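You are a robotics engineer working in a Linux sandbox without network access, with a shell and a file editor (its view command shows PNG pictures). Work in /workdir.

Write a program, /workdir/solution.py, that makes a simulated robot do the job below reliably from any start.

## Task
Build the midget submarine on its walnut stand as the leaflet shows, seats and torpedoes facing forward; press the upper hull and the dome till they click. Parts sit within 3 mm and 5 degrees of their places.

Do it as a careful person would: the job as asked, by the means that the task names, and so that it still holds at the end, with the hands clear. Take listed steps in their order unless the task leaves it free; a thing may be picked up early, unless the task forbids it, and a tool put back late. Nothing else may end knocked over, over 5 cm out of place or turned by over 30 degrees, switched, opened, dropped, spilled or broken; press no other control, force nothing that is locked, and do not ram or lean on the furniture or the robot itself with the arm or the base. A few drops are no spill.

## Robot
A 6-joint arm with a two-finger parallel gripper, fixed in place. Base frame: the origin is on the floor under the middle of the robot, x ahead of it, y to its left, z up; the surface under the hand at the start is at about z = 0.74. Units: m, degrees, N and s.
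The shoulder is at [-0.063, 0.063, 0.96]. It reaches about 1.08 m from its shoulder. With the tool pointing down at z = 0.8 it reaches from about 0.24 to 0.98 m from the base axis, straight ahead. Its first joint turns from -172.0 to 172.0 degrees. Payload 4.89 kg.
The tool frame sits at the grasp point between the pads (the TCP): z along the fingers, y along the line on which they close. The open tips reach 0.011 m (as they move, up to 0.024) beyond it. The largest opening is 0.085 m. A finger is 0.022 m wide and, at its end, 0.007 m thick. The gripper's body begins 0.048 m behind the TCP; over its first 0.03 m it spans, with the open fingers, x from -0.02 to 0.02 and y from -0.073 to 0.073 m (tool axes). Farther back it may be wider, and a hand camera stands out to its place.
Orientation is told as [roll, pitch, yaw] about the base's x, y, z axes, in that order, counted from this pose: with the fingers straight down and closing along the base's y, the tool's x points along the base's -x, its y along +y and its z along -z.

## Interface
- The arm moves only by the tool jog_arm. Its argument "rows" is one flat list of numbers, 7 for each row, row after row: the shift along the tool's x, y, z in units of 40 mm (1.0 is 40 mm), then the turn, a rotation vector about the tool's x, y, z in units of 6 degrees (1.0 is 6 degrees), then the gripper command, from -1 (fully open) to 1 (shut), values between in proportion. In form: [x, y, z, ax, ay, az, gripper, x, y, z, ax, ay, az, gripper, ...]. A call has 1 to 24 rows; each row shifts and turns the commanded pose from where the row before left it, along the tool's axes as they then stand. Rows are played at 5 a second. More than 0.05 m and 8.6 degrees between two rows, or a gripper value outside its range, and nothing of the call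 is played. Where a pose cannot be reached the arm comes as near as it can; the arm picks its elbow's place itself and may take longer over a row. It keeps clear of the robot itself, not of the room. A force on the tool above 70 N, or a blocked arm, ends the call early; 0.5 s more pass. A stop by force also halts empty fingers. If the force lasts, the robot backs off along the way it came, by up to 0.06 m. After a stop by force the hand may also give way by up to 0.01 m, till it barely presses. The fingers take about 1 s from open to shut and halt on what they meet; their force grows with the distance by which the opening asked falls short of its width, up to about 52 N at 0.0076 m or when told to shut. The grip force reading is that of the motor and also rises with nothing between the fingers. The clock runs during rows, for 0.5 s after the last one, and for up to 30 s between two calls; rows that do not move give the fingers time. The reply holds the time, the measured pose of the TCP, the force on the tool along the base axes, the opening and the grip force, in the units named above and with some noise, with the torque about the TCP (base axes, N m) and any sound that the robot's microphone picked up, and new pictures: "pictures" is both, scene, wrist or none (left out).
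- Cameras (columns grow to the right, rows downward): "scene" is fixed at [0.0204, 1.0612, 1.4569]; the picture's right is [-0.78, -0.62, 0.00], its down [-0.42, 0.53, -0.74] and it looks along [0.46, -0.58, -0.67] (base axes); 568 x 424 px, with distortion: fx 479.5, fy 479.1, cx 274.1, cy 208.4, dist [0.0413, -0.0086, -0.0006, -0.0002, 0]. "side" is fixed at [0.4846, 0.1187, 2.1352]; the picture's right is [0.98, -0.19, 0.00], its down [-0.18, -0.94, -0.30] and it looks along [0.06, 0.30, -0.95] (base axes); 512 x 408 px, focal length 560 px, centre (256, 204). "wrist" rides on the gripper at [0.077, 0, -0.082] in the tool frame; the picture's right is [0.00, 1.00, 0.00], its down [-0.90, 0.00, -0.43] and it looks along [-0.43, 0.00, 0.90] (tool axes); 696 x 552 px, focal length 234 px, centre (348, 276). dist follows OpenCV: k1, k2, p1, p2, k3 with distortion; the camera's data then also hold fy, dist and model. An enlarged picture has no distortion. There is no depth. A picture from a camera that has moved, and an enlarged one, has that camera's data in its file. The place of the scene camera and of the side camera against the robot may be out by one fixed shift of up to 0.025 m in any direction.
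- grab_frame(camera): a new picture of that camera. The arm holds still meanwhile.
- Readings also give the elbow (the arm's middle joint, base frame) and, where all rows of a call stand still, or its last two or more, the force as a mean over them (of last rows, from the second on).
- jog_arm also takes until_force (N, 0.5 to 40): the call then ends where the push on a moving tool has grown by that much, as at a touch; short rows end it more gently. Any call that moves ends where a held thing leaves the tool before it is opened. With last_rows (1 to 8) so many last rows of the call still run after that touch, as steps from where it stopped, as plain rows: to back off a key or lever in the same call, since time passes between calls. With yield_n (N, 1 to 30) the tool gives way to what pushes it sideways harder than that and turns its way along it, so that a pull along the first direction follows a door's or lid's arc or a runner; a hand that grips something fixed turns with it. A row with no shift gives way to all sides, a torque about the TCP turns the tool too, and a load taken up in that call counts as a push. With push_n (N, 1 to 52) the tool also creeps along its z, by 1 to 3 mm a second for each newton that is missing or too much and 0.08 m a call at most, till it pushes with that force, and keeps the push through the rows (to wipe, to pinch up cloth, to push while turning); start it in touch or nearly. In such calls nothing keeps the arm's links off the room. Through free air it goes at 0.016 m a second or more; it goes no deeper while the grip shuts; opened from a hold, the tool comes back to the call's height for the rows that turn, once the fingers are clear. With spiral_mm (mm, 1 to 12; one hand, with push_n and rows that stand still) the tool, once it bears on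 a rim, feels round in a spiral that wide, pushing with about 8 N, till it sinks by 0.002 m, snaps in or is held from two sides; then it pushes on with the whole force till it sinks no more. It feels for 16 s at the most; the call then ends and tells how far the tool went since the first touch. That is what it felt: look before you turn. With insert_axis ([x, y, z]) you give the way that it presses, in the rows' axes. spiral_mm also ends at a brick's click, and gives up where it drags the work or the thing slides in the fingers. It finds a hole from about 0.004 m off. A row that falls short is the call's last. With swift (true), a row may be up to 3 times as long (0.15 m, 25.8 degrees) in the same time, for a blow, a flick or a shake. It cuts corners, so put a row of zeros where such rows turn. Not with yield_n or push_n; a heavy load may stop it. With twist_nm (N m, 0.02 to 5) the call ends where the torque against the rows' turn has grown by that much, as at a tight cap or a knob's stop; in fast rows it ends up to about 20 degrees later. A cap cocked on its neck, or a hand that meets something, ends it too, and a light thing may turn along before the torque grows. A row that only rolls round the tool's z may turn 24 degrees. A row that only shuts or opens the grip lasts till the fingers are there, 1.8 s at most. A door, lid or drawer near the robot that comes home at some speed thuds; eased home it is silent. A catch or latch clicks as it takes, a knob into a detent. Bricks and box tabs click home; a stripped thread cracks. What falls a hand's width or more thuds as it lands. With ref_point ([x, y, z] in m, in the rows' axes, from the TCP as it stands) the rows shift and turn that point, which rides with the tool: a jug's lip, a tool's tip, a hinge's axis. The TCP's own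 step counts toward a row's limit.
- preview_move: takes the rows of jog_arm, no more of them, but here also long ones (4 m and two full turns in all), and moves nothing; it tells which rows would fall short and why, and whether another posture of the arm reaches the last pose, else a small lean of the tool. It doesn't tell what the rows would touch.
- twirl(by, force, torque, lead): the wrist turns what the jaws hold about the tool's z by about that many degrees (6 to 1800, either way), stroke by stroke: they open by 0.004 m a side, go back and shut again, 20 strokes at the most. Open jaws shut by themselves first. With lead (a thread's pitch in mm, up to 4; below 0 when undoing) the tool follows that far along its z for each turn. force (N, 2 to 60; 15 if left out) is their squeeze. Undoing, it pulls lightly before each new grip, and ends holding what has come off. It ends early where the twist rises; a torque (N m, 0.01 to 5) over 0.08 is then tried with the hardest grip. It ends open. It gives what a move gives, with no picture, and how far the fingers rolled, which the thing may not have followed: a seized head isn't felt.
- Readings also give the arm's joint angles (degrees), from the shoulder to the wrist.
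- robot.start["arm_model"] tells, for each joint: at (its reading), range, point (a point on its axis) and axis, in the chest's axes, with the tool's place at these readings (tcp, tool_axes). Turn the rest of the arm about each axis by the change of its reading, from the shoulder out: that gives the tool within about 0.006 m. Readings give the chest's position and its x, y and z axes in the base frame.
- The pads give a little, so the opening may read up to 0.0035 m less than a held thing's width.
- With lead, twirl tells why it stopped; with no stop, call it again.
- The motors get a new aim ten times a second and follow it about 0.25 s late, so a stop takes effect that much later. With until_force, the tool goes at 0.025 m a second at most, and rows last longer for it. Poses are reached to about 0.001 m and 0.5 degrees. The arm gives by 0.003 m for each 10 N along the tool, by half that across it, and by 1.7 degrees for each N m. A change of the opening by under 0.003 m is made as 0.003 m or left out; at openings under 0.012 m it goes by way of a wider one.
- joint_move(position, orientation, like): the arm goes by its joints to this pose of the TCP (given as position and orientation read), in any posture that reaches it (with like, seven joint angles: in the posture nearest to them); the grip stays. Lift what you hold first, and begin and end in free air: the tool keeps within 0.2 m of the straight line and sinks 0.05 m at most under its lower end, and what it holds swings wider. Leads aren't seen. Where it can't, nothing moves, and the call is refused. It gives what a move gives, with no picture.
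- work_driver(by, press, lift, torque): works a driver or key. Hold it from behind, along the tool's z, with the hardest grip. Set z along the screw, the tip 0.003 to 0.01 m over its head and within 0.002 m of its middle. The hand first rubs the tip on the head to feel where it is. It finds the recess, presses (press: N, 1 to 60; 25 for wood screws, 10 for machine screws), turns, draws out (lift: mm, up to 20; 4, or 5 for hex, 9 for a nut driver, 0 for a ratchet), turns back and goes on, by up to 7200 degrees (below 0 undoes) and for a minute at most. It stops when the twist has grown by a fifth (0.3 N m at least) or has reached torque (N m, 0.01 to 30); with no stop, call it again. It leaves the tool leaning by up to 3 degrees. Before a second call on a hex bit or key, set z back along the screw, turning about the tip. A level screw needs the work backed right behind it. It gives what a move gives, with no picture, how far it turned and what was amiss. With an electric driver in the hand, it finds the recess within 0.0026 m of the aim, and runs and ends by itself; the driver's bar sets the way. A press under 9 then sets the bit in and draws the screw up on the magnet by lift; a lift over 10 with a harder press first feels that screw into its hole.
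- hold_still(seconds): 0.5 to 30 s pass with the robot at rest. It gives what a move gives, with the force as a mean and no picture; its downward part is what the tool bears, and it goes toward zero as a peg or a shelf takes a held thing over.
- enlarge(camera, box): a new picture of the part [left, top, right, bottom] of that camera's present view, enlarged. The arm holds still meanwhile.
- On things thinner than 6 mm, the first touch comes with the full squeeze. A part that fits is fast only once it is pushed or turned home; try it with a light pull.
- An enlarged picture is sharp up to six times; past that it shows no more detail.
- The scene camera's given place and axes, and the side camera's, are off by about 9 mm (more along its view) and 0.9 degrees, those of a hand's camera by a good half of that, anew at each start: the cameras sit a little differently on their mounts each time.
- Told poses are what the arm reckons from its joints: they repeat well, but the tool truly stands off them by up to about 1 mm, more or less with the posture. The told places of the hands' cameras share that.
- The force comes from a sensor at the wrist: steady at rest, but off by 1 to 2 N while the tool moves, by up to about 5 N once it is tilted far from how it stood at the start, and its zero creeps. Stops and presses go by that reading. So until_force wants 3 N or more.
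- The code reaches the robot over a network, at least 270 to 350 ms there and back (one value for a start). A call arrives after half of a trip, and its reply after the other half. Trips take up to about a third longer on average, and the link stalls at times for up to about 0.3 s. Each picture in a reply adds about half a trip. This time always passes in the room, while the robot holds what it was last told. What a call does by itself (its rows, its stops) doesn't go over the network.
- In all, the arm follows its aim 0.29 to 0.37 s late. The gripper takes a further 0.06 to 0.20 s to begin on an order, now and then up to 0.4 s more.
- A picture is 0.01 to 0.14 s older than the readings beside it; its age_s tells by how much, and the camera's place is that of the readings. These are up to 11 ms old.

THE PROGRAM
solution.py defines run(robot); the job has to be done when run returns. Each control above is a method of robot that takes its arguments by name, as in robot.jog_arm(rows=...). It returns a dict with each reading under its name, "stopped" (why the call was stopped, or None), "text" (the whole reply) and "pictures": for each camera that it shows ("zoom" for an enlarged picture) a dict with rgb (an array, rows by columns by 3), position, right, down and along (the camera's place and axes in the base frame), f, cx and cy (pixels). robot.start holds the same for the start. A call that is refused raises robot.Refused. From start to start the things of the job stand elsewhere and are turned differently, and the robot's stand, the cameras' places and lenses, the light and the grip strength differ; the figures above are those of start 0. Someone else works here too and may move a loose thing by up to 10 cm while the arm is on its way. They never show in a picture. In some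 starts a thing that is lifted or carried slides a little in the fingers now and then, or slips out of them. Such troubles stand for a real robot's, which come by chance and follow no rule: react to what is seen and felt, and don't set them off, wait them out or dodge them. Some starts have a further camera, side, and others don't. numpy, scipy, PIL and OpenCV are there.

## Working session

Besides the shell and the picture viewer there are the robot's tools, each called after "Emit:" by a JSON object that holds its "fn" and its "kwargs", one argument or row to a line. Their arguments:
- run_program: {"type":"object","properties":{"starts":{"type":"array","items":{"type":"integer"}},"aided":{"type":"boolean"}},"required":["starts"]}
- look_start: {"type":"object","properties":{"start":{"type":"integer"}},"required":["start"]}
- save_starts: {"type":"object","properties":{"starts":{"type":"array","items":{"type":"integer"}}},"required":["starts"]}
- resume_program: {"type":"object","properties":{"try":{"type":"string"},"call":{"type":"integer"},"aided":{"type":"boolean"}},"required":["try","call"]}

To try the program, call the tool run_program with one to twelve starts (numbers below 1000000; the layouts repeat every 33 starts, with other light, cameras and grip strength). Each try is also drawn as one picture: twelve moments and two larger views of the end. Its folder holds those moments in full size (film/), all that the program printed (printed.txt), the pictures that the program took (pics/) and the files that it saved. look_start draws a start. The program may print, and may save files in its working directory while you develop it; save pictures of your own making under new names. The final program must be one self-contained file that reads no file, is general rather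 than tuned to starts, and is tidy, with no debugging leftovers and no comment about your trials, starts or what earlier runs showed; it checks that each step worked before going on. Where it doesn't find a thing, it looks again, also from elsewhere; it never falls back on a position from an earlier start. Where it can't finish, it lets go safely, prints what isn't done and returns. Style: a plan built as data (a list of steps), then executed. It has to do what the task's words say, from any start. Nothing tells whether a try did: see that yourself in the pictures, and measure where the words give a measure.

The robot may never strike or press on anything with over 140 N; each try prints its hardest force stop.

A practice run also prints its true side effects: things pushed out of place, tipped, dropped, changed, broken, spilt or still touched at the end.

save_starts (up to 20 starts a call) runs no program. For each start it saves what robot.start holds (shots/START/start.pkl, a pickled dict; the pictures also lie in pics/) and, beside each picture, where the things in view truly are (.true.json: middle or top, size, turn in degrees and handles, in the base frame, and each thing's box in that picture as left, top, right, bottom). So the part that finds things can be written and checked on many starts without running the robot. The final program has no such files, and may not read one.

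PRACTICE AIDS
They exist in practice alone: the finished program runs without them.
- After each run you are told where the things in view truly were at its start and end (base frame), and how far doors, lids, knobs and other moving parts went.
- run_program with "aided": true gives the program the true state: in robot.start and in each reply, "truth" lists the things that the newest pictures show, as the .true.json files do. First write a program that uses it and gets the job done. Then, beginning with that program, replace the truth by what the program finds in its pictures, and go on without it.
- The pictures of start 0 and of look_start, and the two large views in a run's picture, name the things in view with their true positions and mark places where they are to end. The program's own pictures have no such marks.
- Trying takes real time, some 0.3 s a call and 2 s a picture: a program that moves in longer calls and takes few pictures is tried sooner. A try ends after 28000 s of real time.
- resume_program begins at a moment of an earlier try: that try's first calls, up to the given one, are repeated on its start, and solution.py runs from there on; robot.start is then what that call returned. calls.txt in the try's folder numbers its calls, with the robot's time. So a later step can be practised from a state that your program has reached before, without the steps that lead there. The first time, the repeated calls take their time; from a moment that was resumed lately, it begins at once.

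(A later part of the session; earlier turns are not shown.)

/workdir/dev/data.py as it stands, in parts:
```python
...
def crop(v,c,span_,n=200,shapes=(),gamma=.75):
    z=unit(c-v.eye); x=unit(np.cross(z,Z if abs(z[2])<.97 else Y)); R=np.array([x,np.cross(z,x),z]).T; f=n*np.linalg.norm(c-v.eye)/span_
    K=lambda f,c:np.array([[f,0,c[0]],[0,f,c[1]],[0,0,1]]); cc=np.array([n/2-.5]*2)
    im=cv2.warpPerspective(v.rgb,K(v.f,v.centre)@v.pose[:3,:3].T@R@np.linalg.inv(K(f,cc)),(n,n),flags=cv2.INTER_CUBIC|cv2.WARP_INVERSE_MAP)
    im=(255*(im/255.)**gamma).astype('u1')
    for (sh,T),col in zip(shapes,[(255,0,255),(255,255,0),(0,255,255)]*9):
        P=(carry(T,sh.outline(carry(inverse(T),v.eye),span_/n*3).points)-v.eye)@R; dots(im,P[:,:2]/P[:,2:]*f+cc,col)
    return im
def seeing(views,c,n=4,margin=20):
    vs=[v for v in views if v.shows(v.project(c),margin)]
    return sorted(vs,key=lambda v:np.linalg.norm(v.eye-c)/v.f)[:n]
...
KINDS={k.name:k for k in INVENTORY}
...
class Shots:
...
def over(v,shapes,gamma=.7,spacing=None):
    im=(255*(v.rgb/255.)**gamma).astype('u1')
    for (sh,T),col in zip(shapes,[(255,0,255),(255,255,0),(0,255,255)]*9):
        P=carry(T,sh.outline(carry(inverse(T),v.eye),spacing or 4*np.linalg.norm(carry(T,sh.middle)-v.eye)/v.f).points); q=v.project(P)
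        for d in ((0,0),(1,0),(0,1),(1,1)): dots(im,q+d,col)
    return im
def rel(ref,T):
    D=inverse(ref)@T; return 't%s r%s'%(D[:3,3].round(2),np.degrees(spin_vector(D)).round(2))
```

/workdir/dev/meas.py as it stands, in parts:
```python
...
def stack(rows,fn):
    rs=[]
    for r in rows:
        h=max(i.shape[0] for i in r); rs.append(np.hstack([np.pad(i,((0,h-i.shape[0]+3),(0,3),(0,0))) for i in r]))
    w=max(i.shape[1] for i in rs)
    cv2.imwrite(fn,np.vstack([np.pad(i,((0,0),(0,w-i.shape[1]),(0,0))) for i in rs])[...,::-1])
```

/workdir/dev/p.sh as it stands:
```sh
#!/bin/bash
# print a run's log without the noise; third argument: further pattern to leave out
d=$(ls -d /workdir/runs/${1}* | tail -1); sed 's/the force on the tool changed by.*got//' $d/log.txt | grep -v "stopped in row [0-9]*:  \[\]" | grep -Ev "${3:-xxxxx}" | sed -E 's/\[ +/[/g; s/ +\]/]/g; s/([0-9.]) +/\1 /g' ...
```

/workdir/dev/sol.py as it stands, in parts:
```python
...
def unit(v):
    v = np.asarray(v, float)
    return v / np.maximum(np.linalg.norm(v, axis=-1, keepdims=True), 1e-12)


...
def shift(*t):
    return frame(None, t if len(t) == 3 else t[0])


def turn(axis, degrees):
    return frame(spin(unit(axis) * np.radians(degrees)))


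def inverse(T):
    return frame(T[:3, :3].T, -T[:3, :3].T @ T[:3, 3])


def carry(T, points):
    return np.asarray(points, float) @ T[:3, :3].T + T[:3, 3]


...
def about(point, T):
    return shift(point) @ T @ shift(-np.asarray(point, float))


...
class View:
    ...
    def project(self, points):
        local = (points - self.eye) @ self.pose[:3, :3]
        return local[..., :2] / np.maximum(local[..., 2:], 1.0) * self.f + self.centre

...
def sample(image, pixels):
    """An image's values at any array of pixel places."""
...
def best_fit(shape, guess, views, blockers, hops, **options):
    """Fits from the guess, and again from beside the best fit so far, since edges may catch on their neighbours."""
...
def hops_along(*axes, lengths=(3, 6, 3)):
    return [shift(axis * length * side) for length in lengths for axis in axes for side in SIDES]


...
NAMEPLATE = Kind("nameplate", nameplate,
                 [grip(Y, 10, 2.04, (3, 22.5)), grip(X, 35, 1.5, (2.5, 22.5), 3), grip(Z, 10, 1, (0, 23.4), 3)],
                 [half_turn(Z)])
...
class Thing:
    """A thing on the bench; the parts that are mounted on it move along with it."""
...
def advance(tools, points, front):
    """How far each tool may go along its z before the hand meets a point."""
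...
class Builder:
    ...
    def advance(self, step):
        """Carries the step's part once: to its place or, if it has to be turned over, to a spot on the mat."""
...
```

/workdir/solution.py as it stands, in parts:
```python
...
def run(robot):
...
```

```bash
cd /workdir
for s in 23 7 13; do echo "=== $s"; dev/p.sh 026_start$s 170 "^    (measure|sight|load|held)|checkpoint" | head -42; done
```

```text
=== 23
  stock taken t=119 cpu=40
TAKE nameplate final 1 cost 0.0 w 4.1 open 14/10 tilt 0>0 tip [0. -0. 8.6] axis [0. -1. 0.] #64 t=126
  in t[-0.27 0.31 -0.17] r[-0.01 0.17 -0.11] #74
  press 9 0.1:5 0.1:11 0.1:1
  seated t[-0.32 0.4 -0.27] r[-0.11 0.27 -0.11]
  RESULT nameplate t[-0.73 -7.79 0.92] r[-10.73 -0.03 -0.13]
nameplate: it does not sit in its place
    seek nameplate 0.13 [-6. -16. 16.] tilt 7
  stock taken t=240 cpu=55
nameplate: there is no way to hold it
  stock taken t=319 cpu=69
nameplate: there is no way to hold it
  stock taken t=400 cpu=82
nameplate: there is no way to hold it
  stock taken t=472 cpu=95
nameplate: there is no way to hold it
Not done: nameplate, lower hull, motor, engine, aft battery, fore battery, aft seat, fore seat, aft bulkhead, fore bulkhead, upper hull, tail fin, bow casing, conning tow
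=== 7
  stock taken t=112 cpu=43
TAKE nameplate final 1 cost 0.0 w 4.1 open 14/10 tilt 0>0 tip [0. -0. 8.6] axis [0. -1. 0.] #64 t=119
  in t[-0.37 -0.07 0.72] r[0.09 0.16 0.23] #76
  press 9 0.2:6 0.3:9 0.1:3
  seated t[-0.16 0.29 0.61] r[0.09 -0.04 0.13]
  RESULT nameplate t[5.02 0.1 3.6] r[-0.33 -6.26 0.37]
nameplate: it does not sit in its place
  stock taken t=224 cpu=55
TAKE nameplate final 1 cost 0.0 w 4.1 open 14/10 tilt 6>0 tip [0. -0. 7.2] axis [0. 1. 0.] #131 t=233
   #137 jog_arm t=248.4 {} 8 [440.9 427.2 816.7] [0.0, 0.1, -44.9] F [0.2, -0.4, 1.0] M [0.04, 0.02, 0.01] op 0.0 36.6 | stopped in row 8: the held thing left the tool; t
nameplate: it slipped out of the fingers
    seek nameplate 0.20 [0. -17. 30.] tilt 27
  stock taken t=308 cpu=67
TAKE nameplate final 1 cost 0.9 w 4.1 open 14/10 tilt 29>0 tip [-0. -0. 13.5] axis [0. -1. 0.] #183 t=315
nameplate: the fingers did not close on it
  stock taken t=394 cpu=76
TAKE nameplate final 1 cost 0.1 w 4.1 open 14/10 tilt 7>0 tip [0. -0. 7.8] axis [0. -1. 0.] #237 t=402
  in t[-0.01 0.23 -1.96] r[-0.13 0.13 -0.07] #248
  press 9 
  seated t[-0.01 0.23 -1.96] r[-0.13 0.13 -0.07]
  RESULT nameplate t[-2.17 -0.11 3.3] r[0.15 6.16 0.43]
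nameplate: it does not sit in its place
  stock taken t=503 cpu=85
TAKE nameplate final 1 cost 0.0 w 4.1 open 14/10 tilt 6>0 tip [0. -0. 7.2] axis [0. -1. 0.] #301 t=512
  in t[-0.21 -0.26 1.11] r[0.03 -0.33 -0.03] #313
  press 9 -0.3:7 -0.2:9 -0.3:5 -0.4:2
  seated t[-0.32 -0.12 1.54] r[0.03 0.27 -0.03]
  RESULT nameplate t[4.94 -0.1 3.73] r[-0.5 -6.25 0.07]
nameplate: it does not sit in its place
Not done: nameplate, lower hull, motor, engine, aft battery, fore battery, aft seat, fore seat, aft bulkhead, fore bulkhead, upper hull, tail fin, bow casing, conning tow
=== 13
  stock taken t=118 cpu=41
TAKE nameplate final 1 cost 0.0 w 4.1 open 14/10 tilt 0>0 tip [0. -0. 8.6] axis [0. -1. 0.] #64 t=125
  in t[0.27 0.04 -0.16] r[-0. -0.13 -0.3] #75
  press 9 0.1:5 0.2:9 0.2:4 0.1:1
  seated t[0.23 0.17 -0.26] r[0.1 0.07 -0.1]
  RESULT nameplate t[0.02 1.12 -0.12] r[2.01 0.35 0.22]
TAKE lower hull final 1 cost 0.0 w 48.0 open 58/54 tilt 0>0 tip [12. 0. -13.] axis [0. -1. 0.] #89 t=178
  in t[-0.06 0.17 3.41] r[-0.01 -0. 0.02] #102
  rocked t[-0.34 1.83 2.81] r[-0.21 -0.01 0.02]
  press 12 0.1:10 0.1:12 0.2:4 0.2:1
  press 28 0.0:8 0.1:14 0.2:20 0.3:25 0.5:27 0.6:10 0.6:4 0.6:1
  seated t[-0.14 1.56 2.03] r[0.29 0.1 0.02]
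  RESULT lower hull t[-0.38 0.34 1.32] r[-0.04 -0.02 -0.1]
motor: there is no way to hold it
  stock taken t=339 cpu=68
motor: there is no way to hold it
  stock taken t=419 cpu=84
motor: there is no way to hold it
    seek tail fin 0.46 [244. 116. 17.] tilt 0
  stock taken t=503 cpu=100
motor: there is no way to hold it
  stock taken t=596 cpu=115
motor: there is no way to hold it
Not done: motor, engine, aft battery, fore battery, aft seat, fore seat, aft bulkhead, fore bulkhead, upper hull, tail fin, bow casing, conning tower, air mast, periscope
```

```bash
cd /workdir; for s in 1; do echo "=== $s"; dev/p.sh 026_start$s 200 "^    (measure|sight|load|held)|checkpoint|^  (in|press 9|seated)" | head -90; done
```

```text
=== 1
  stock taken t=118 cpu=41
TAKE nameplate final 1 cost 0.0 w 4.1 open 14/10 tilt 0>0 tip [0. -0. 8.6] axis [0. -1. 0.] #64 t=125
  RESULT nameplate t[0.02 1.12 -0.12] r[2.01 0.35 0.22]
TAKE lower hull final 1 cost 0.0 w 48.0 open 58/54 tilt 0>0 tip [12. 0. -13.] axis [0. -1. 0.] #89 t=178
  rocked t[-0.34 1.83 2.81] r[-0.21 -0.01 0.02]
  press 12 0.1:10 0.1:12 0.2:4 0.2:1
  press 28 0.0:8 0.1:14 0.2:20 0.3:25 0.5:27 0.6:10 0.6:4 0.6:1
  RESULT lower hull t[-0.38 0.34 1.32] r[-0.04 -0.02 -0.1]
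motor: there is no way to hold it
  stock taken t=339 cpu=68
motor: there is no way to hold it
  stock taken t=419 cpu=84
motor: there is no way to hold it
    seek tail fin 0.46 [244. 116. 17.] tilt 0
  stock taken t=503 cpu=100
motor: there is no way to hold it
  stock taken t=596 cpu=115
motor: there is no way to hold it
Not done: motor, engine, aft battery, fore battery, aft seat, fore seat, aft bulkhead, fore bulkhead, upper hull, tail fin, bow casing, conning tower, air mast, periscope, dome, propeller, port torped
```

```bash
cd /workdir; for s in 9 0; do echo "=== $s"; dev/p.sh 026_start$s 170 "^    (measure|sight|load|held)|checkpoint|^  (in|press|seated|rocked)" | head -60; done
```

```text
=== 9
  stock taken t=116 cpu=42
TAKE nameplate final 1 cost 0.0 w 4.1 open 14/10 tilt 0>0 tip [0. -0. 8.4] axis [0. -1. 0.] #64 t=124
  RESULT nameplate t[0.24 0.36 -0.06] r[-0.67 0.2 -0.08]
TAKE lower hull final 1 cost 0.0 w 48.0 open 58/54 tilt 0>0 tip [12. 0. -13.] axis [0. -1. 0.] #86 t=170
  RESULT lower hull t[0.01 0.09 -0.18] r[0.14 -0.07 -0.09]
TAKE motor final 1 cost 0.2 w 21.1 open 31/27 tilt 0>0 tip [0. -0. 14.] axis [-1. -0. 0.] #124 t=254
  RESULT motor t[0.22 -0.34 -0.07] r[-0.15 -0.05 0.18]
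TAKE engine final 1 cost -0.0 w 25.2 open 35/31 tilt 0>0 tip [-0. -0. 12.7] axis [0. 1. 0.] #149 t=312
  RESULT engine t[-0.35 -0.17 0.4] r[-0.23 0.57 0.1]
TAKE battery final 1 cost -0.0 w 25.2 open 35/31 tilt 0>0 tip [-0. -0. 12.7] axis [0. -1. 0.] #178 t=379
  RESULT aft battery t[0.01 0.04 0.51] r[-0.3 0.19 0.12]
TAKE battery final 1 cost 0.0 w 25.2 open 35/31 tilt 0>0 tip [-0. -0. 12.7] axis [0. 1. 0.] #202 t=434
fore battery: it does not go into its place
    seek battery 0.97 [-214. -95. 13.] tilt 0
    seek dome 0.66 [207. 52. 10.] tilt 1
    seek periscope 0.42 [290. 76. 35.] tilt 0
  stock taken t=659 cpu=93
TAKE battery final 1 cost -0.0 w 25.2 open 35/31 tilt 0>0 tip [-0. -0. 12.7] axis [0. -1. 0.] #320 t=667
  RESULT fore battery t[0.22 0.25 0.08] r[0.22 0.23 -0.05]
TAKE seat final 1 cost 2.9 w 21.1 open 31/27 tilt 16>15 tip [-0.4 0. 18.8] axis [0. 1. 0.] #346 t=728
  RESULT aft seat t[0.58 0.05 -0.17] r[-0.44 -1.05 0.01]
TAKE seat final 1 cost 0.9 w 21.1 open 31/27 tilt 2>0 tip [-0.5 0. 16.2] axis [0. -1. 0.] #372 t=788
  RESULT fore seat t[0.28 -0.07 -0.12] r[0.14 0.6 -0.03]
TAKE bulkhead final 1 cost 0.6 w 39.0 open 49/45 tilt 0>0 tip [0. 0. 12.7] axis [0. -1. 0.] #398 t=844
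  RESULT aft bulkhead t[0.36 -0.18 -0.08] r[0.13 -0.26 -0.16]
TAKE bulkhead final 1 cost 2.3 w 39.0 open 49/45 tilt 14>15 tip [0.1 0. 15.8] axis [0. -1. -0.] #424 t=903
   #435 jog_arm t=929.7 {} 4 [657.6 501.5 878.5] [0.1, -14.9, 135.0] F [-0.6, 1.2, 1.9] M [-0.22, -0.02, 0.0] op 0.0312 0.0 | stopped in row 4: the held thing left the to
fore bulkhead: it slipped out of the fingers
    seek bulkhead None
  stock taken t=991 cpu=125
fore bulkhead: the bulkhead is not in sight
    seek bulkhead None
  stock taken t=1050 cpu=133
fore bulkhead: the bulkhead is not in sight
    seek bulkhead 0.14 [33. 9. 24.] tilt 92
  stock taken t=1112 cpu=144
  RESULT nameplate t[3.47 -5.95 -4.6] r[-34. 0.11 0.54]
fore bulkhead: the nameplate has left its place
    seek nameplate 0.13 [-65. 68. 64.] tilt 82
  stock taken t=1202 cpu=157
nameplate: the nameplate is not where it was
    seek nameplate 0.40 [1. -12. 31.] tilt 7
  stock taken t=1273 cpu=168
TAKE nameplate final 1 cost 0.7 w 4.1 open 14/8 tilt 6>0 tip [-0. -0. 16.1] axis [0. 1. 0.] #659 t=1282
   #665 jog_arm t=1297.3 {'until_force': 8.0} 8 [580.7 495. 836.2] [6.0, 0.1, -45.0] F [-0.7, 0.6, -0.4] M [-0.1, -0.1, -0.03] op 0.0 35.3 | stopped in row 7: the held th
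nameplate: it slipped out of the fingers
    seek nameplate None
    seek air mast 0.61 [190. 91. 22.] tilt 0
  stock taken t=1366 cpu=181
  RESULT motor t[0.26 -0.16 -0.16] r[0.18 0.09 0.19]
nameplate: the nameplate is not in sight
    seek nameplate 0.12 [7. 2. 16.] tilt 172
    seek bulkhead None
  stock taken t=1471 cpu=209
nameplate: the nameplate is not where it was
Not done: nameplate, fore bulkhead, upper hull, tail fin, bow casing, conning tower, air mast, periscope, dome, propeller, port torpedo, starboard torpedo.
=== 0
  stock taken t=114 cpu=42
TAKE nameplate final 1 cost -0.0 w 4.1 open 14/10 tilt 0>0 tip [0. -0. 8.7] axis [0. -1. 0.] #64 t=121
   #69 jog_arm t=135.5 {'until_force': 8.0} 8 [616.3 391.3 811.1] [-0.2, -0.1, 135.1] F [0.7, 0.5, 0.1] M [-0.09, 0.09, -0.01] op 0.0 37.0 | stopped in row 8: the held th
nameplate: it slipped out of the fingers
    seek nameplate 0.82 [150. -65. 12.] tilt 0
  stock taken t=198 cpu=52
TAKE nameplate final 1 cost -0.0 w 4.1 open 14/10 tilt 0>0 tip [0. -0. 8.6] axis [0. -1. 0.] #115 t=205
  RESULT nameplate t[0.51 -0.26 0.27] r[-2.29 0.09 -0.26]
TAKE lower hull final 1 cost 0.0 w 48.0 open 58/54 tilt 0>0 tip [12. 0. -13.] axis [0. -1. 0.] #141 t=257
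  RESULT lower hull t[-0.31 0.1 0.11] r[0.11 0.03 0.01]
TAKE motor final 1 cost 0.1 w 21.1 open 31/27 tilt 0>0 tip [0. -0. 14.] axis [-1. -0. 0.] #188 t=358
  RESULT motor t[0.26 0.37 -0.08] r[0.03 -0.22 0.08]
TAKE engine final 1 cost -0.0 w 25.2 open 35/31 tilt 0>0 tip [-0. -0. 12.7] axis [0. -1. 0.] #216 t=420
  RESULT engine t[-0.45 0.19 0.37] r[0.31 0.13 -0.04]
TAKE battery final 1 cost -0.0 w 25.2 open 35/31 tilt 0>0 tip [-0. -0. 12.7] axis [0. 1. 0.] #242 t=477
  RESULT aft battery t[-0.09 -0.02 0.43] r[-0.43 0.3 -0.3]
TAKE battery final 1 cost 2.3 w 25.2 open 35/31 tilt 29>30 tip [3.5 -0. 18.6] axis [0. 1. 0.] #266 t=531
  RESULT fore battery t[-0.42 0.37 -0.01] r[0.08 0.28 0.4]
TAKE seat final 1 cost 0.8 w 21.1 open 31/27 tilt 0>0 tip [-0.5 0. 16.2] axis [0. 1. 0.] #293 t=595
  RESULT aft seat t[0.35 0.62 -0.25] r[0.32 -1.14 -0.33]
TAKE seat final 1 cost 0.8 w 21.1 open 31/27 tilt 1>0 tip [-0.5 0. 16.2] axis [0. -1. 0.] #319 t=650
  RESULT fore seat t[0.35 0.24 -0.13] r[0.05 0.94 0.44]
TAKE bulkhead final 1 cost 2.1 w 39.0 open 49/45 tilt 14>15 tip [0. 0. 15.6] axis [0. 1. 0.] #343 t=703
  RESULT aft bulkhead t[0.32 0.4 -0.1] r[0.16 0.09 0.22]
TAKE bulkhead final 0 cost 5.3 w 39.0 open 49/49 tilt 29>0 tip [-2.5 0. 11.1] axis [0. 1. 0.] #371 t=766
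TAKE bulkhead final 0 cost 9.1 w 39.0 open 49/49 tilt 0>59 tip [-0.8 0. 15.5] axis [0. 1. 0.] #385 t=802
TAKE bulkhead final 0 cost 8.9 w 39.0 open 49/49 tilt 0>59 tip [-1.3 0. 15.5] axis [0. 1. 0.] #399 t=840
  RESULT nameplate t[0.56 0.84 0.24] r[1.94 0.12 -0.02]
TAKE bulkhead final 0 cost 9.1 w 39.0 open 49/49 tilt 0>59 tip [-0.8 0. 15.5] axis [0. 1. 0.] #425 t=915
TAKE bulkhead final 0 cost 9.2 w 39.0 open 49/49 tilt 0>59 tip [-0.7 0. 15.5] axis [0. 1. 0.] #439 t=953
   #445 jog_arm t=977.1 {} 16 [459.8 485.1 795.9] [-0.2, 60.5, -90.2] F [1.8, 2.2, 0.5] M [-0.31, 0.1, 0.26] op 0.0308 0.1 | stopped in row 16: the held thing left the to
fore bulkhead: it slipped out of the fingers
Not done: fore bulkhead, upper hull, tail fin, bow casing, conning tower, air mast, periscope, dome, propeller, port torpedo, starboard torpedo.
```

```bash
cd /workdir; sed -i 's#ls -d /workdir/runs/${1}\* | tail -1#ls -d /workdir/runs/${1}* | head -1#' dev/p.sh; dev/p.sh 026_start1 200 "^    (measure|sight|load|held)|checkpoint|^  (in|press 9|seated)" | head -90
```

```text
  stock taken t=118 cpu=42
TAKE nameplate final 1 cost 0.0 w 4.1 open 14/10 tilt 0>0 tip [0. -0. 8.6] axis [0. -1. 0.] #64 t=126
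  RESULT nameplate t[0.05 0.96 0.01] r[1.5 0.02 -0.32]
TAKE lower hull final 1 cost 0.0 w 48.0 open 58/54 tilt 0>0 tip [12. 0. -13.] axis [0. 1. 0.] #89 t=179
  rocked t[-0.28 1.14 2.71] r[-0.4 0.14 0.1]
  press 12 0.0:8 0.0:12 -0.0:4 -0.1:0
  rocked t[-0.28 -0.45 2.32] r[-0. 0.14 -0.1]
  press 12 0.1:9 0.1:11 0.2:5 0.2:0
  rocked t[-0.12 2.02 1.7] r[0.1 0.04 0.3]
  press 12 0.1:10 0.1:11 0.2:6 0.2:1
  rocked t[0.14 -0.71 0.81] r[-0.5 0.14 0.1]
  press 12 0.1:10 0.1:12 0.2:6 0.2:2
  press 28 0.0:8 0.1:14 0.2:20 0.3:24 1.1:23 1.2:27 1.2:12 1.2:6 1.2:0
  RESULT lower hull t[-0.49 -0.12 0.25] r[0.23 -0.11 0.03]
TAKE motor final 1 cost 2.2 w 21.1 open 31/27 tilt 30>30 tip [0. 0.1 19.3] axis [-1. -0. -0.] #143 t=311
  RESULT motor t[-0.16 0.2 -0.1] r[0.22 -0.2 0.05]
TAKE engine final 1 cost 0.0 w 25.2 open 35/31 tilt 0>0 tip [-0. -0. 12.7] axis [0. 1. 0.] #169 t=370
  RESULT engine t[0.18 0.01 0.4] r[-0.77 -0.07 0.04]
TAKE battery final 1 cost -0.0 w 25.2 open 35/31 tilt 0>0 tip [-0. -0. 12.7] axis [0. 1. 0.] #192 t=426
  RESULT aft battery t[-0.27 -0.09 0.51] r[-0.54 0.39 -0.16]
TAKE battery final 1 cost -0.0 w 25.2 open 35/31 tilt 0>0 tip [-0. -0. 12.7] axis [0. 1. 0.] #217 t=486
  RESULT fore battery t[-0.14 0.48 -0.12] r[0.1 0.33 0.02]
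TAKE seat final 1 cost 0.8 w 21.1 open 31/27 tilt 1>0 tip [-0.5 0. 16.2] axis [0. 1. 0.] #239 t=541
  RESULT aft seat t[0.2 0.05 -0.15] r[0.12 -0.55 0.25]
TAKE seat final 1 cost 0.8 w 21.1 open 31/27 tilt 0>0 tip [-0.5 0. 16.2] axis [0. 1. 0.] #266 t=606
  RESULT fore seat t[0.18 -0.12 -0.1] r[-0.03 -0.36 -0.13]
TAKE bulkhead final 1 cost 0.3 w 39.0 open 49/45 tilt 0>0 tip [0. 0. 12.7] axis [0. -1. 0.] #291 t=663
  RESULT aft bulkhead t[0.25 0.3 -0.18] r[0.06 -0.09 -0.22]
TAKE bulkhead final 1 cost 0.4 w 39.0 open 49/45 tilt 0>0 tip [0. 0. 12.7] axis [0. -1. 0.] #316 t=721
  RESULT fore bulkhead t[0.37 0.02 -0.17] r[-0.01 -0.06 -0.12]
TAKE upper hull final 1 cost 0.9 w 10.0 open 20/16 tilt 0>0 tip [7. 0. 27.4] axis [0. 1. 0.] #351 t=814
   #380 ODD ['heard: snap'] ['heard']
  press 56 0.1:5 0.2:12 0.5:17 0.6:23 0.7:29 1.4:33 1.4:40 1.4:45 1.5:51 1.6:53 1.6:55 1.4:26 1.4:11 1.4:4 1.3:0
  RESULT upper hull t[-0.15 0.03 0.21] r[0.08 0.05 0.06]
TAKE tail fin final 1 cost 0.4 w 12.9 open 23/19 tilt 0>0 tip [0. -0. 0.9] axis [0. -1. 0.] #398 t=919
  RESULT tail fin t[1.28 0.15 0.66] r[-1.15 1.49 0.12]
TAKE bow casing final 1 cost 0.0 w 17.9 open 28/24 tilt 1>2 tip [-4. -0. 1.3] axis [0. 1. 0.] #422 t=973
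  RESULT bow casing t[-2.82 0.32 5.02] r[-0.19 -9.25 -0.61]
bow casing: it does not sit in its place
  stock taken t=1084 cpu=130
TAKE bow casing final 1 cost 0.1 w 17.9 open 28/24 tilt 9>0 tip [-4. -0. 0.7] axis [0. -1. 0.] #489 t=1092
  RESULT bow casing t[2.66 0.52 0.24] r[0.12 -0.26 -0.25]
bow casing: it does not sit in its place
  stock taken t=1282 cpu=144
TAKE bow casing final 1 cost 0.0 w 17.9 open 28/24 tilt 1>0 tip [-4. -0. 1.2] axis [0. -1. 0.] #594 t=1290
bow casing: it does not go into its place
    seek air mast 0.42 [380. -262. -5.] tilt 70
  stock taken t=1511 cpu=158
TAKE bow casing final 1 cost 0.1 w 17.9 open 28/24 tilt 1>0 tip [-4. -0. 0.7] axis [0. 1. 0.] #718 t=1540
  RESULT bow casing t[2.72 0.16 0.5] r[-0.66 0.5 0.07]
bow casing: it does not sit in its place
    seek air mast 0.45 [-344. -277. -6.] tilt 93
  stock taken t=1750 cpu=175
TAKE bow casing final 1 cost 0.0 w 17.9 open 28/24 tilt 1>0 tip [-4. -0. 1.2] axis [0. -1. 0.] #830 t=1757
bow casing: it does not go into its place
Not done: bow casing, conning tower, air mast, periscope, dome, propeller, port torpedo, starboard torpedo.
```

```bash
cd /workdir; echo 7; dev/p.sh 026_start7 190 "checkpoint" | sed -n 1,14p; echo 23;  dev/p.sh 026_start23 190 "checkpoint" | sed -n 1,14p; echo 9;  dev/p.sh 026_start9 190 "checkpoint" | grep -A28 "#202 t"| grep -v "^  press"; dev/p.sh 026_start9 190 "checkpoint" | grep -A6 "#424 t"; grep -h SLID runs/02[56]*/log.txt | cut -c1-170
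```

```text
7
    measure stand #60: t[0.34 2.88 -0.27] r[0. 0. 0.04] sup 0.81 len 1352
  stock taken t=112 cpu=43
    measure nameplate #64: t[0. 0. -0.] r[-0.01 -0.01 -0.] sup 0.99 len 182
TAKE nameplate final 1 cost 0.0 w 4.1 open 14/10 tilt 0>0 tip [0. -0. 8.6] axis [0. -1. 0.] #64 t=119
    sight nameplate #67: t[-0.17 0.39 0.01] r[-0. 0. -0.13] sup 0.83 len 143
    held: op 3.9 f 41.8
    load #72 SLID t[-0.04 -0.05 0.] r[-0. 0.13 -0.01] 0.75/100 | t[-2.28 0.15 -7.35] r[-0.11 -1.53 -0.34] 0.84/116 |
    sight stand #73: t[-0.43 0.24 0.03] r[0. 0. -0.15] sup 0.83 len 248
  in t[-0.37 -0.07 0.72] r[0.09 0.16 0.23] #76
  press 9 0.2:6 0.3:9 0.1:3
  seated t[-0.16 0.29 0.61] r[0.09 -0.04 0.13]
    measure stand #85: t[0.54 -0.05 0.02] r[0. 0. 0.1] sup 0.84 len 661
    measure nameplate #85: t[5.75 -0.24 3.26] r[-0.42 -6.21 0.34] sup 0.84 len 178
  RESULT nameplate t[5.02 0.1 3.6] r[-0.33 -6.26 0.37]
23
    measure stand #60: t[-0.07 -0.12 0.09] r[0. 0. 0.36] sup 0.79 len 1355
  stock taken t=119 cpu=40
    measure nameplate #64: t[0. 0. -0.01] r[-0.01 -0.01 -0.01] sup 0.98 len 184
TAKE nameplate final 1 cost 0.0 w 4.1 open 14/10 tilt 0>0 tip [0. -0. 8.6] axis [0. -1. 0.] #64 t=126
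    sight nameplate #67: t[0.11 -0.04 0.] r[-0. -0. -0.15] sup 0.78 len 144
    held: op 4.2 f 37.1
    load #72 t[0.1 0.04 -0.] r[-0.01 0.01 -0.05] 0.80/107 | t[0.2 0.08 0.44] r[-0.06 0.18 -0.17] 0.83/107 |
    sight stand #73: t[0.27 0.21 -0.] r[0. 0. 0.06] sup 0.80 len 238
  in t[-0.27 0.31 -0.17] r[-0.01 0.17 -0.11] #74
  press 9 0.1:5 0.1:11 0.1:1
  seated t[-0.32 0.4 -0.27] r[-0.11 0.27 -0.11]
    measure stand #83: t[0.39 -0.43 0.34] r[0. 0. -0.05] sup 0.76 len 679
    measure nameplate #83: t[-0.03 -8.62 1.43] r[-10.62 -0.3 -0.1] sup 0.73 len 271
  RESULT nameplate t[-0.73 -7.79 0.92] r[-10.73 -0.03 -0.13]
9
TAKE battery final 1 cost 0.0 w 25.2 open 35/31 tilt 0>0 tip [-0. -0. 12.7] axis [0. 1. 0.] #202 t=434
    sight battery #204: t[-0.09 -0.1 0.] r[0. -0. 0.09] sup 0.78 len 366
    held: op 25.3 f 43.0
    load #209 t[-1.89 -0.14 -0.1] r[0.01 0.03 -0.01] 0.79/360 | t[0.12 0. -2.6] r[0.01 0.1 -0.04] 0.82/342 |
    sight lower hull #210: t[0.06 0.18 0.] r[0. 0. 0.08] sup 0.86 len 122
  in t[0.11 0.37 15.01] r[-0.01 0.01 -0.39] #214
  in t[-0.24 -0.08 14.91] r[-0.01 0.01 0.11] #218
  in t[0.13 0.07 14.71] r[-0.01 0.01 0.11] #225
    load #227 t[0.02 0. -0.04] r[0.01 -0.02 -0.01] 0.80/358 | t[2. 0.14 -2.48] r[0.01 -0. -0.01] 0.82/342 |
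    sight lower hull #228: t[0.12 -0.21 0.01] r[-0. -0. -0.09] sup 0.75 len 161
  in t[0.33 0.06 14.76] r[-0.11 -0.01 -0.31] #230
  in t[-0.11 0.02 14.76] r[-0.01 -0.01 0.19] #233
  in t[-0.99 0.4 2.77] r[-0.01 0.09 -0.31] #236
    load #242 t[0.04 0. -0.04] r[0.01 -0.01 -0.] 0.79/358 | t[1.98 0.14 -2.44] r[0.01 0.01 -0.] 0.82/342 |
    sight lower hull #243: t[0.27 -0.13 0.02] r[-0. -0. -0.04] sup 0.74 len 157
  in t[-0.24 0.34 14.61] r[0.1 -0.03 -0.28] #246
  in t[-0.1 -0.13 14.51] r[0.1 -0.03 0.22] #249
  in t[-0.42 -0.34 2.81] r[0.1 -0.03 0.22] #252
    load #258 t[0.04 0.01 -0.04] r[-0. -0.02 -0.] 0.79/358 | t[1.96 0.14 -2.41] r[-0.02 -0. 0.01] 0.82/342 |
    sight lower hull #259: t[0.21 0.19 0.01] r[0. -0. 0.06] sup 0.83 len 122
  in t[0.38 0.19 14.85] r[0.1 -0.05 -0.33] #261
  in t[-0.35 -0.28 14.86] r[0.3 -0.15 0.16] #265
  in t[-0.28 0.4 14.86] r[-0.2 0.15 0.17] #268
fore battery: it does not go into its place
    load #271 t[0.07 0.01 -0.04] r[-0. -0.03 -0.] 0.82/359 | t[2.08 0.15 -2.52] r[0. 0.02 0.04] 0.85/342 |
    seek battery 0.97 [-214. -95. 13.] tilt 0
    seek dome 0.66 [207. 52. 10.] tilt 1
TAKE bulkhead final 1 cost 2.3 w 39.0 open 49/45 tilt 14>15 tip [0.1 0. 15.8] axis [0. -1. -0.] #424 t=903
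    sight bulkhead #426: t[0.5 0.59 -0.04] r[-0. 0. -0.] sup 0.97 len 130
    held: op 37.1 f 38.4
    load #431 t[-0.09 0.02 0.01] r[-0. 0.18 -0.] 0.91/171 | t[-0.33 0.01 -0.12] r[-0.01 0.37 -0.01] 0.91/172 |
    sight lower hull #432: t[0.35 -0.12 -0.02] r[-0. -0. 0.01] sup 0.78 len 196
   #435 jog_arm t=929.7 {} 4 [657.6 501.5 878.5] [0.1, -14.9, 135.0] F [-0.6, 1.2, 1.9] M [-0.22, -0.02, 0.0] op 0.0312 0.0 | stopped in row 4: the held thing left the tool; the commanded po
fore bulkhead: it slipped out of the fingers
    load #214 SLID t[ 0.11 -0.34 -0.02] r[ 0.01 -0.28  0.  ] 0.62/581 | t[-0.7  -0.27 -1.69] r[ 0.13 -1.95  0.02] 0.65/586 |
    load #223 SLID t[ 0.05 -0.13 -0.01] r[-0.01  0.01 -0.02] 0.65/577 | t[-0.05 -0.17 -0.55] r[-0.04 -1.64 -0.08] 0.67/577 |
    load #150 SLID t[-0.42  0.09  0.05] r[-0.08 -0.01  0.  ] 0.70/245 | t[-0.39 -0.34 -0.51] r[-5.44 -0.1  -0.01] 0.79/241 |
    load #429 SLID t[-0.11  0.52 -0.01] r[-0.01  0.16  0.04] 0.72/162 | t[-0.55  0.55  0.39] r[-0.11  2.1   0.13] 0.82/159 |
    load #726 SLID t[-0.37  0.4  -0.02] r[0.   0.2  0.01] 0.71/161 | t[-0.4   0.41 -0.15] r[0.05 1.53 0.05] 0.80/162 |
    load #72 SLID t[-0.04 -0.05  0.  ] r[-0.    0.13 -0.01] 0.75/100 | t[-2.28  0.15 -7.35] r[-0.11 -1.53 -0.34] 0.84/116 |
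    load #245 SLID t[ 0.03 -0.06 -0.  ] r[ 0.   0.1 -0. ] 0.71/110 | t[ 3.38  0.19 -7.33] r[-0.   -9.17 -0.35] 0.85/113 |
    load #309 SLID t[-0.12 -0.08  0.01] r[-0.    0.04 -0.  ] 0.69/106 | t[-1.92  0.16 -6.28] r[-0.06 -1.69 -0.3 ] 0.82/118 |
    load #355 SLID t[ 0.63  0.04 -0.07] r[ 0.   -1.33 -0.  ] 0.75/220 | t[ 1.57  0.03 -0.38] r[-0.   -3.19 -0.04] 0.79/219 |
```

```bash
cd /workdir; cat dev/data.py; grep -H "left the tool" runs/0*/log.txt | cut -c1-175; grep -B4 "left the tool" runs/025_start5/log.txt | cut -c1-150
```

```text
import sys,pickle,time,glob; sys.path.insert(0,'/workdir/dev')
from sol import *
from tools import sheet
np.set_printoptions(suppress=True,precision=2,linewidth=170)
def unpack(d,mount=CAMERA_MOUNT,cast=None):
    p=dict(rgb=cv2.imdecode(d['png'],1),f=d['f'],cx=d['centre'][0]+.5,cy=d['centre'][1]+.5,right=X,down=Y,along=Z,position=X)
    v=View(p,d.get('cast',cast)); v.pose,v.tool,v.opening=d['tool']@mount,d['tool'],d['opening']; v.screens=[(gripper(round(v.opening)),v.tool)]; return v
def load(run):
    L=pickle.load(open(f'/workdir/runs/{run}/log.pkl','rb'))
    cast=unpack(L['wide'][2]).cast
    for k in ('wide','close','views'):
        if k in L: L[k]=[unpack(d,L.get('mount',CAMERA_MOUNT),cast) for d in L[k]]
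    return L
def dots(im,q,c=(255,0,255)):
    q=np.round(q).astype(int); ok=(q[:,0]>=0)&(q[:,1]>=0)&(q[:,0]<im.shape[1])&(q[:,1]<im.shape[0]); im[q[ok,1],q[ok,0]]=c; return im
def loadcal(run):
    import os
    L=load(run); fn=f'/workdir/runs/{run}/cal.pkl'
    if not os.path.exists(fn): pickle.dump(calibrate(L['wide'],L['close'],L['rough']),open(fn,'wb'))
    L['mount'],L['mat']=pickle.load(open(fn,'rb'))
    for v in L['wide']+L['close']+L['views']: v.pose=v.tool@L['mount']
    return L
def crop(v,c,span_,n=200,shapes=(),gamma=.75):
    z=unit(c-v.eye); x=unit(np.cross(z,Z if abs(z[2])<.97 else Y)); R=np.array([x,np.cross(z,x),z]).T; f=n*np.linalg.norm(c-v.eye)/span_
    K=lambda f,c:np.array([[f,0,c[0]],[0,f,c[1]],[0,0,1]]); cc=np.array([n/2-.5]*2)
    im=cv2.warpPerspective(v.rgb,K(v.f,v.centre)@v.pose[:3,:3].T@R@np.linalg.inv(K(f,cc)),(n,n),flags=cv2.INTER_CUBIC|cv2.WARP_INVERSE_MAP)
    im=(255*(im/255.)**gamma).astype('u1')
    for (sh,T),col in zip(shapes,[(255,0,255),(255,255,0),(0,255,255)]*9):
        P=(carry(T,sh.outline(carry(inverse(T),v.eye),span_/n*3).points)-v.eye)@R; dots(im,P[:,:2]/P[:,2:]*f+cc,col)
    return im
def seeing(views,c,n=4,margin=20):
    vs=[v for v in views if v.shows(v.project(c),margin)]
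    return sorted(vs,key=lambda v:np.linalg.norm(v.eye-c)/v.f)[:n]
import json
NAMES={'lower hull':lower_hull,'blue electric motor':motor,'green diesel engine':engine,'cream bulkhead':bulkhead,'crew seat':seat,'red battery bank':battery,'conning tower':tower,'silver periscope':periscope,'black air mast':mast,'bow casing':casing,'tail fin':fin,'ring propeller':propeller,'red-nosed torpedo':torpedo}
def truth(k):
    T={}
    for fn in glob.glob(f'/workdir/shots/{k%33}/pics/*.true.json'):
        for t in json.load(open(fn))['things']: T[(t['name'],tuple(t['centre']))]=t
    return list(T.values())
def plot(x,y,n=300,equal=False):
    x,y=np.asarray(x,float),np.asarray(y,float)
    im=np.full((n,n,3),255,'u1'); fx=lambda a:int(10+(a-x.min())/(np.ptp(x)+1e-9)*(n-20)); fy=lambda b:int(n-20-(b-y.min())/(np.ptp(y)+1e-9)*(n-40))
    cv2.line(im,(fx(0),0),(fx(0),n),(200,200,200)); cv2.line(im,(0,fy(0)),(n,fy(0)),(200,200,200))
    for a,b in zip(x,y): cv2.circle(im,(fx(a),fy(b)),2,(0,0,200),-1)
    cv2.putText(im,'x %.2f..%.2f y %.2f..%.2f'%(x.min(),x.max(),y.min(),y.max()),(5,n-4),0,.4,(200,0,0)); cv2.rectangle(im,(0,0),(n-1,n-1),(0,0,0)); return im
KINDS={k.name:k for k in INVENTORY}
def unpickle_all(fn):
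    out=[]
    with open(fn,'rb') as f:
        while True:
            try: out.append(pickle.load(f))
            except EOFError: return out
class Shots:
    def __init__(s,run):
        s.dir=glob.glob(f'/workdir/runs/{run}*')[0]; s.meta={d['n']:d for d in unpickle_all(s.dir+'/shots.pkl')}
        s.files={int(f.split('/')[-1].split('_')[0]):f for f in glob.glob(s.dir+'/pics/*_zoom.png')}
        s.files=dict(zip(sorted(s.meta),[s.files[k] for k in sorted(s.files)][-len(s.meta):])); s.off=0
    def __getitem__(s,n):
        d=s.meta[n]; p=dict(rgb=cv2.imread(s.files[n-s.off])[...,::-1].copy(),f=d['f'],cx=d['centre'][0]+.5,cy=d['centre'][1]+.5,right=X,down=Y,along=Z,position=X)
        v=View(p,d['cast']); v.pose,v.tool,v.opening,v.n=d['tool']@d['mount'],d['tool'],d['opening'],n
        v.screens=[(gripper(round(v.opening)),v.tool)]+([(KINDS[d['load'][0]].shape,d['load'][1])] if d.get('load') else []); return v
    @property
    def fits(s): return unpickle_all(s.dir+'/fits.pkl')
def over(v,shapes,gamma=.7,spacing=None):
    im=(255*(v.rgb/255.)**gamma).astype('u1')
    for (sh,T),col in zip(shapes,[(255,0,255),(255,255,0),(0,255,255)]*9):
        P=carry(T,sh.outline(carry(inverse(T),v.eye),spacing or 4*np.linalg.norm(carry(T,sh.middle)-v.eye)/v.f).points); q=v.project(P)
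        for d in ((0,0),(1,0),(0,1),(1,1)): dots(im,q+d,col)
    return im
def rel(ref,T):
    D=inverse(ref)@T; return 't%s r%s'%(D[:3,3].round(2),np.degrees(spin_vector(D)).round(2))
runs/020_start9/log.txt:   #122 jog_arm t=243.4 {} 11 [445.6 544.6 863.2] [-0.4, -0.1, 135.0] F [-0.5, 1.2, -0.5] M [-0.18, -0.03, 0.01] op 0.04 0.0 | stopped in row 4: the he
runs/020_start9/log.txt:sol.Trouble: stopped in row 4: the held thing left the tool; the commanded pose is now the measured one
runs/021_start9/log.txt:   #105 jog_arm t=213.5 {} 12 [405.8 548.6 868.5] [0.3, -0.1, -44.9] F [-1.1, 1.0, 0.1] M [-0.13, -0.1, 0.01] op 0.0397 0.0 | stopped in row 4: the hel
runs/021_start9/log.txt:   #156 jog_arm t=297.9 {} 5 [386.9 541.9 824.1] [6.0, 1.8, -39.9] F [-0.3, 0.9, -0.9] M [-0.13, -0.05, -0.03] op 0.04 0.1 | stopped in row 5: the held
runs/025_start5/log.txt:   #95 jog_arm t=193.5 {} 12 [394.7 542.2 867.9] [0.2, 0.4, -45.3] F [0.2, -0.4, 0.0] M [0.06, 0.02, 0.0] op 0.0403 0.0 | stopped in row 5: the held th
runs/026_start0/log.txt:   #69 jog_arm t=135.5 {'until_force': 8.0} 8 [616.3 391.3 811.1] [-0.2, -0.1, 135.1] F [0.7, 0.5, 0.1] M [-0.09, 0.09, -0.01] op 0.0 37.0 | stopped in
runs/026_start0/log.txt:   #445 jog_arm t=977.1 {} 16 [459.8 485.1 795.9] [-0.2, 60.5, -90.2] F [1.8, 2.2, 0.5] M [-0.31, 0.1, 0.26] op 0.0308 0.1 | stopped in row 16: the hel
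runs/026_start7/log.txt:   #137 jog_arm t=248.4 {} 8 [440.9 427.2 816.7] [0.0, 0.1, -44.9] F [0.2, -0.4, 1.0] M [0.04, 0.02, 0.01] op 0.0 36.6 | stopped in row 8: the held thi
runs/026_start9/log.txt:   #435 jog_arm t=929.7 {} 4 [657.6 501.5 878.5] [0.1, -14.9, 135.0] F [-0.6, 1.2, 1.9] M [-0.22, -0.02, 0.0] op 0.0312 0.0 | stopped in row 4: the hel
runs/026_start9/log.txt:   #665 jog_arm t=1297.3 {'until_force': 8.0} 8 [580.7 495.  836.2] [6.0, 0.1, -45.0] F [-0.7, 0.6, -0.4] M [-0.1, -0.1, -0.03] op 0.0 35.3 | stopped i
    measure lower hull #89: t[ 0.    0.   -0.01] r[-0. -0. -0.] sup 0.68 len 2481
TAKE lower hull final 1 cost 0.0 w 48.0 open 58/54 tilt 0>0 tip [ 12.   0. -13.] axis [0. 1. 0.] #89 t=177
    sight lower hull #91: t[0.34 0.57 0.01] r[-0.    0.   -0.08] sup 0.62 len 2243
    held: op 47.7 f 44.3
   #95 jog_arm t=193.5 {} 12 [394.7 542.2 867.9] [0.2, 0.4, -45.3] F [0.2, -0.4, 0.0] M [0.06, 0.02, 0.0] op 0.0403 0.0 | stopped in row 5: the held t
```

```bash
cd /workdir/dev; cat > t4.py <<'E'
from data import *
ims=[]
for run,ns in (('026_start7',(72,245,309)),):
    S=Shots(run)
    for f in S.fits:
        if f['name']=='load' and f['views'][0] in ns:
            v=S[f['views'][0]]; k=KINDS[f['kind']]; ims.append(over(v,[(k.shape,f['pose'])]))
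            v.screens.pop(); axes=v.tool[:3,:3]
            for dx in (-6,-4,-2,0,2,4):
                g=shift(axes[:,0]*dx+axes[:,2]*7)@f['guess']
                r=best_fit(k.shape,g,[v],(),hops_along(axes[:,2])+[about(v.tool[:3,3],turn(axes[:,1],d)) for d in (5,-5)],slack=(.01,.3,8,.3,15,.3),axes=axes,drift=.01)
                print(v.n,dx,rel(f['guess'],r.pose),'%.2f %d'%r[1:])
S=Shots('026_start23'); f=[f for f in S.fits if f['views'][-1]==83 and f['kind']=='nameplate'][0]
for n in f['views']: ims.append(over(S[n],[(NAMEPLATE.shape,f['pose']),(NAMEPLATE.shape,f['guess'])]))
ims.append(ims[-1]*0)
im=np.vstack([np.hstack([cv2.resize(i,(464,368),interpolation=cv2.INTER_AREA) for i in ims[k:k+3]]) for k in (0,3)])
cv2.imwrite('/tmp/a.png',im[...,::-1])
E
python t4.py
```

```text
72 -6 t[-7.22  0.22 -6.94] r[-0.05  6.04 -0.15] 0.77 118
72 -4 t[  1.45   0.14 -17.08] r[  0.03 -12.74  -0.2 ] 0.76 115
72 -2 t[-1.74  0.13 -5.78] r[-0.13 -1.23 -0.35] 0.83 116
72 0 t[  2.38   0.18 -13.34] r[  0.07 -11.65  -0.26] 0.76 115
72 2 t[ 1.92  0.17 -4.63] r[-0.01  0.44 -0.25] 0.78 119
72 4 t[-1.06  0.19 -7.84] r[-0.04 10.98 -0.42] 0.77 116
245 -6 t[-3.22  0.2  -9.87] r[-0.12 -1.83 -0.2 ] 0.81 119
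245 -4 t[ -3.55   0.18 -10.96] r[-0.17 -2.1  -0.2 ] 0.77 118
245 -2 t[-1.75  0.16 -5.77] r[-0.07 -1.19 -0.3 ] 0.84 118
245 0 t[  2.16   0.16 -12.01] r[ -0.08 -10.51  -0.31] 0.81 115
245 2 t[  6.81   0.11 -13.87] r[  0.04 -24.12  -0.2 ] 0.83 103
245 4 t[-1.05  0.22 -6.73] r[-0.13 11.71 -0.29] 0.76 113
309 -6 t[ -3.22   0.19 -10.27] r[-0.07 -2.62 -0.26] 0.78 118
309 -4 t[  1.28   0.09 -17.36] r[ -0.06 -13.15  -0.25] 0.77 113
309 -2 t[-1.63  0.15 -5.84] r[-0.08 -1.82 -0.29] 0.82 118
309 0 t[-2.17  0.17 -7.19] r[-0.08 -1.97 -0.3 ] 0.80 118
309 2 t[ 3.97  0.15 -6.45] r[-0.06 -9.72 -0.37] 0.83 112
309 4 t[ 3.89  0.17 -6.31] r[-0.04 -9.51 -0.41] 0.83 112
```

View /tmp/a.png

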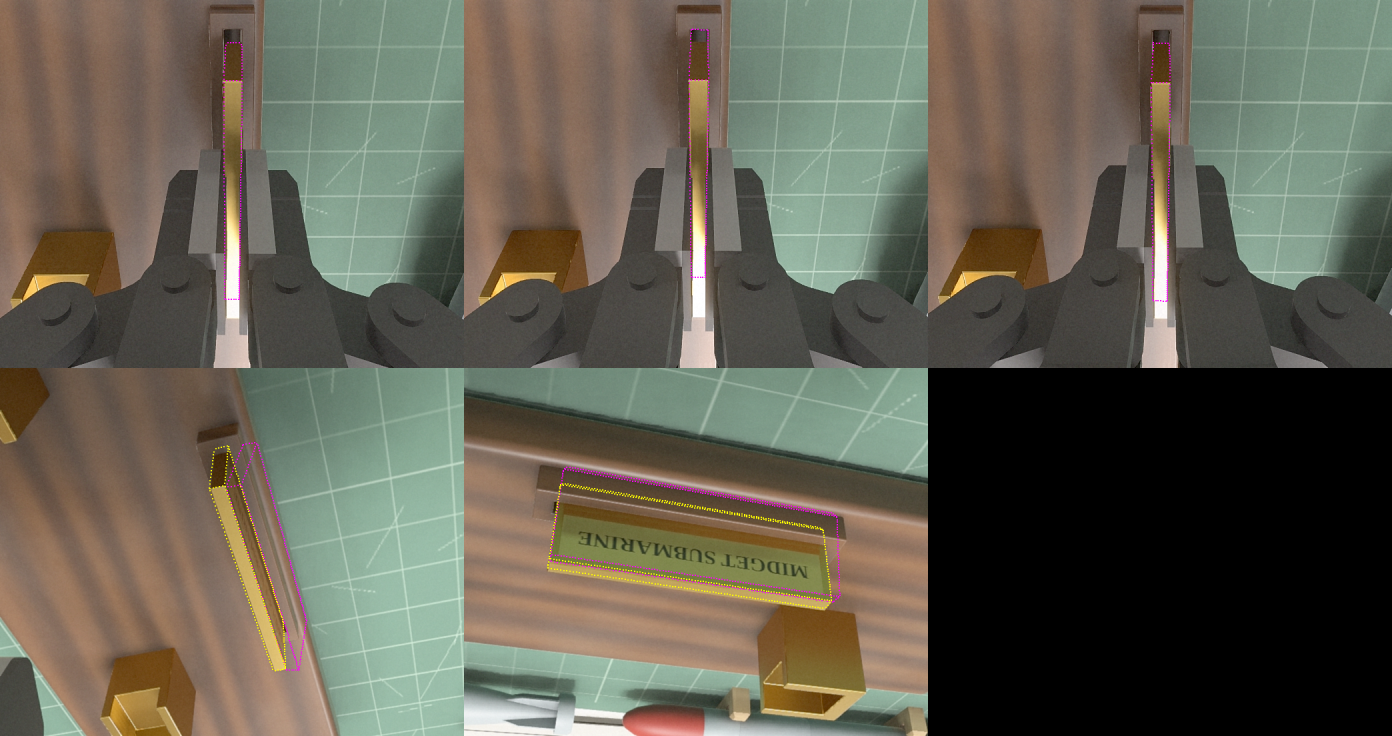

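```bash
cd /workdir/dev; cat > t4.py <<'E'
from data import *
S=Shots('026_start9'); ns=[n for n in sorted(S.meta) if 435<n<485]; print(ns)
vs=[S[n] for n in ns]; c=np.array([623,492,772.])
ims=[crop(v,c,130,260) for v in seeing(vs,c,8)]
ims+= [ims[0]*0]*(8-len(ims))
f=[f for f in S.fits if f['kind']=='nameplate'][0]; T=f['pose']
row=[]
for run in ('026_start9','026_start23','026_start7'):
  S=Shots(run); f=[f for f in S.fits if f['kind']=='nameplate'][0]; T=f['pose']
  for n in f['views']:
    v=S[n]; side=np.sign(carry(inverse(T),v.eye)[1]); x,z=np.meshgrid(np.arange(-37,37,74/346)*-side,np.arange(26,-2,-74/346))
    row.append(sample(v.rgb,v.project(carry(T,np.stack([x,0*x+side*2.04,z],-1))))); print(run,n,side,unit(carry(inverse(T),v.eye)))
im=np.vstack([np.hstack(ims[:4])[:,:1038],np.hstack(ims[4:])[:,:1038],np.hstack(row[:3])[:,:1038],np.hstack(row[3:])[:,:1038]])
cv2.imwrite('/tmp/a.png',im[...,::-1])
E
python t4.py
```

```text
[437, 439, 441, 443, 444, 446, 447, 449, 450, 452, 453, 455, 456, 458, 459, 461, 462, 464, 465, 467, 468, 470, 471, 473, 475, 477, 479, 481, 483]
026_start9 62 -1.0 [-0.53 -0.25  0.81]
026_start9 64 -1.0 [-0.07 -0.78  0.62]
026_start23 62 -1.0 [-0.04 -0.58  0.81]
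026_start23 64 -1.0 [-0.71 -0.33  0.62]
026_start7 62 -1.0 [-0.05 -0.58  0.81]
026_start7 64 -1.0 [-0.71 -0.33  0.62]
```

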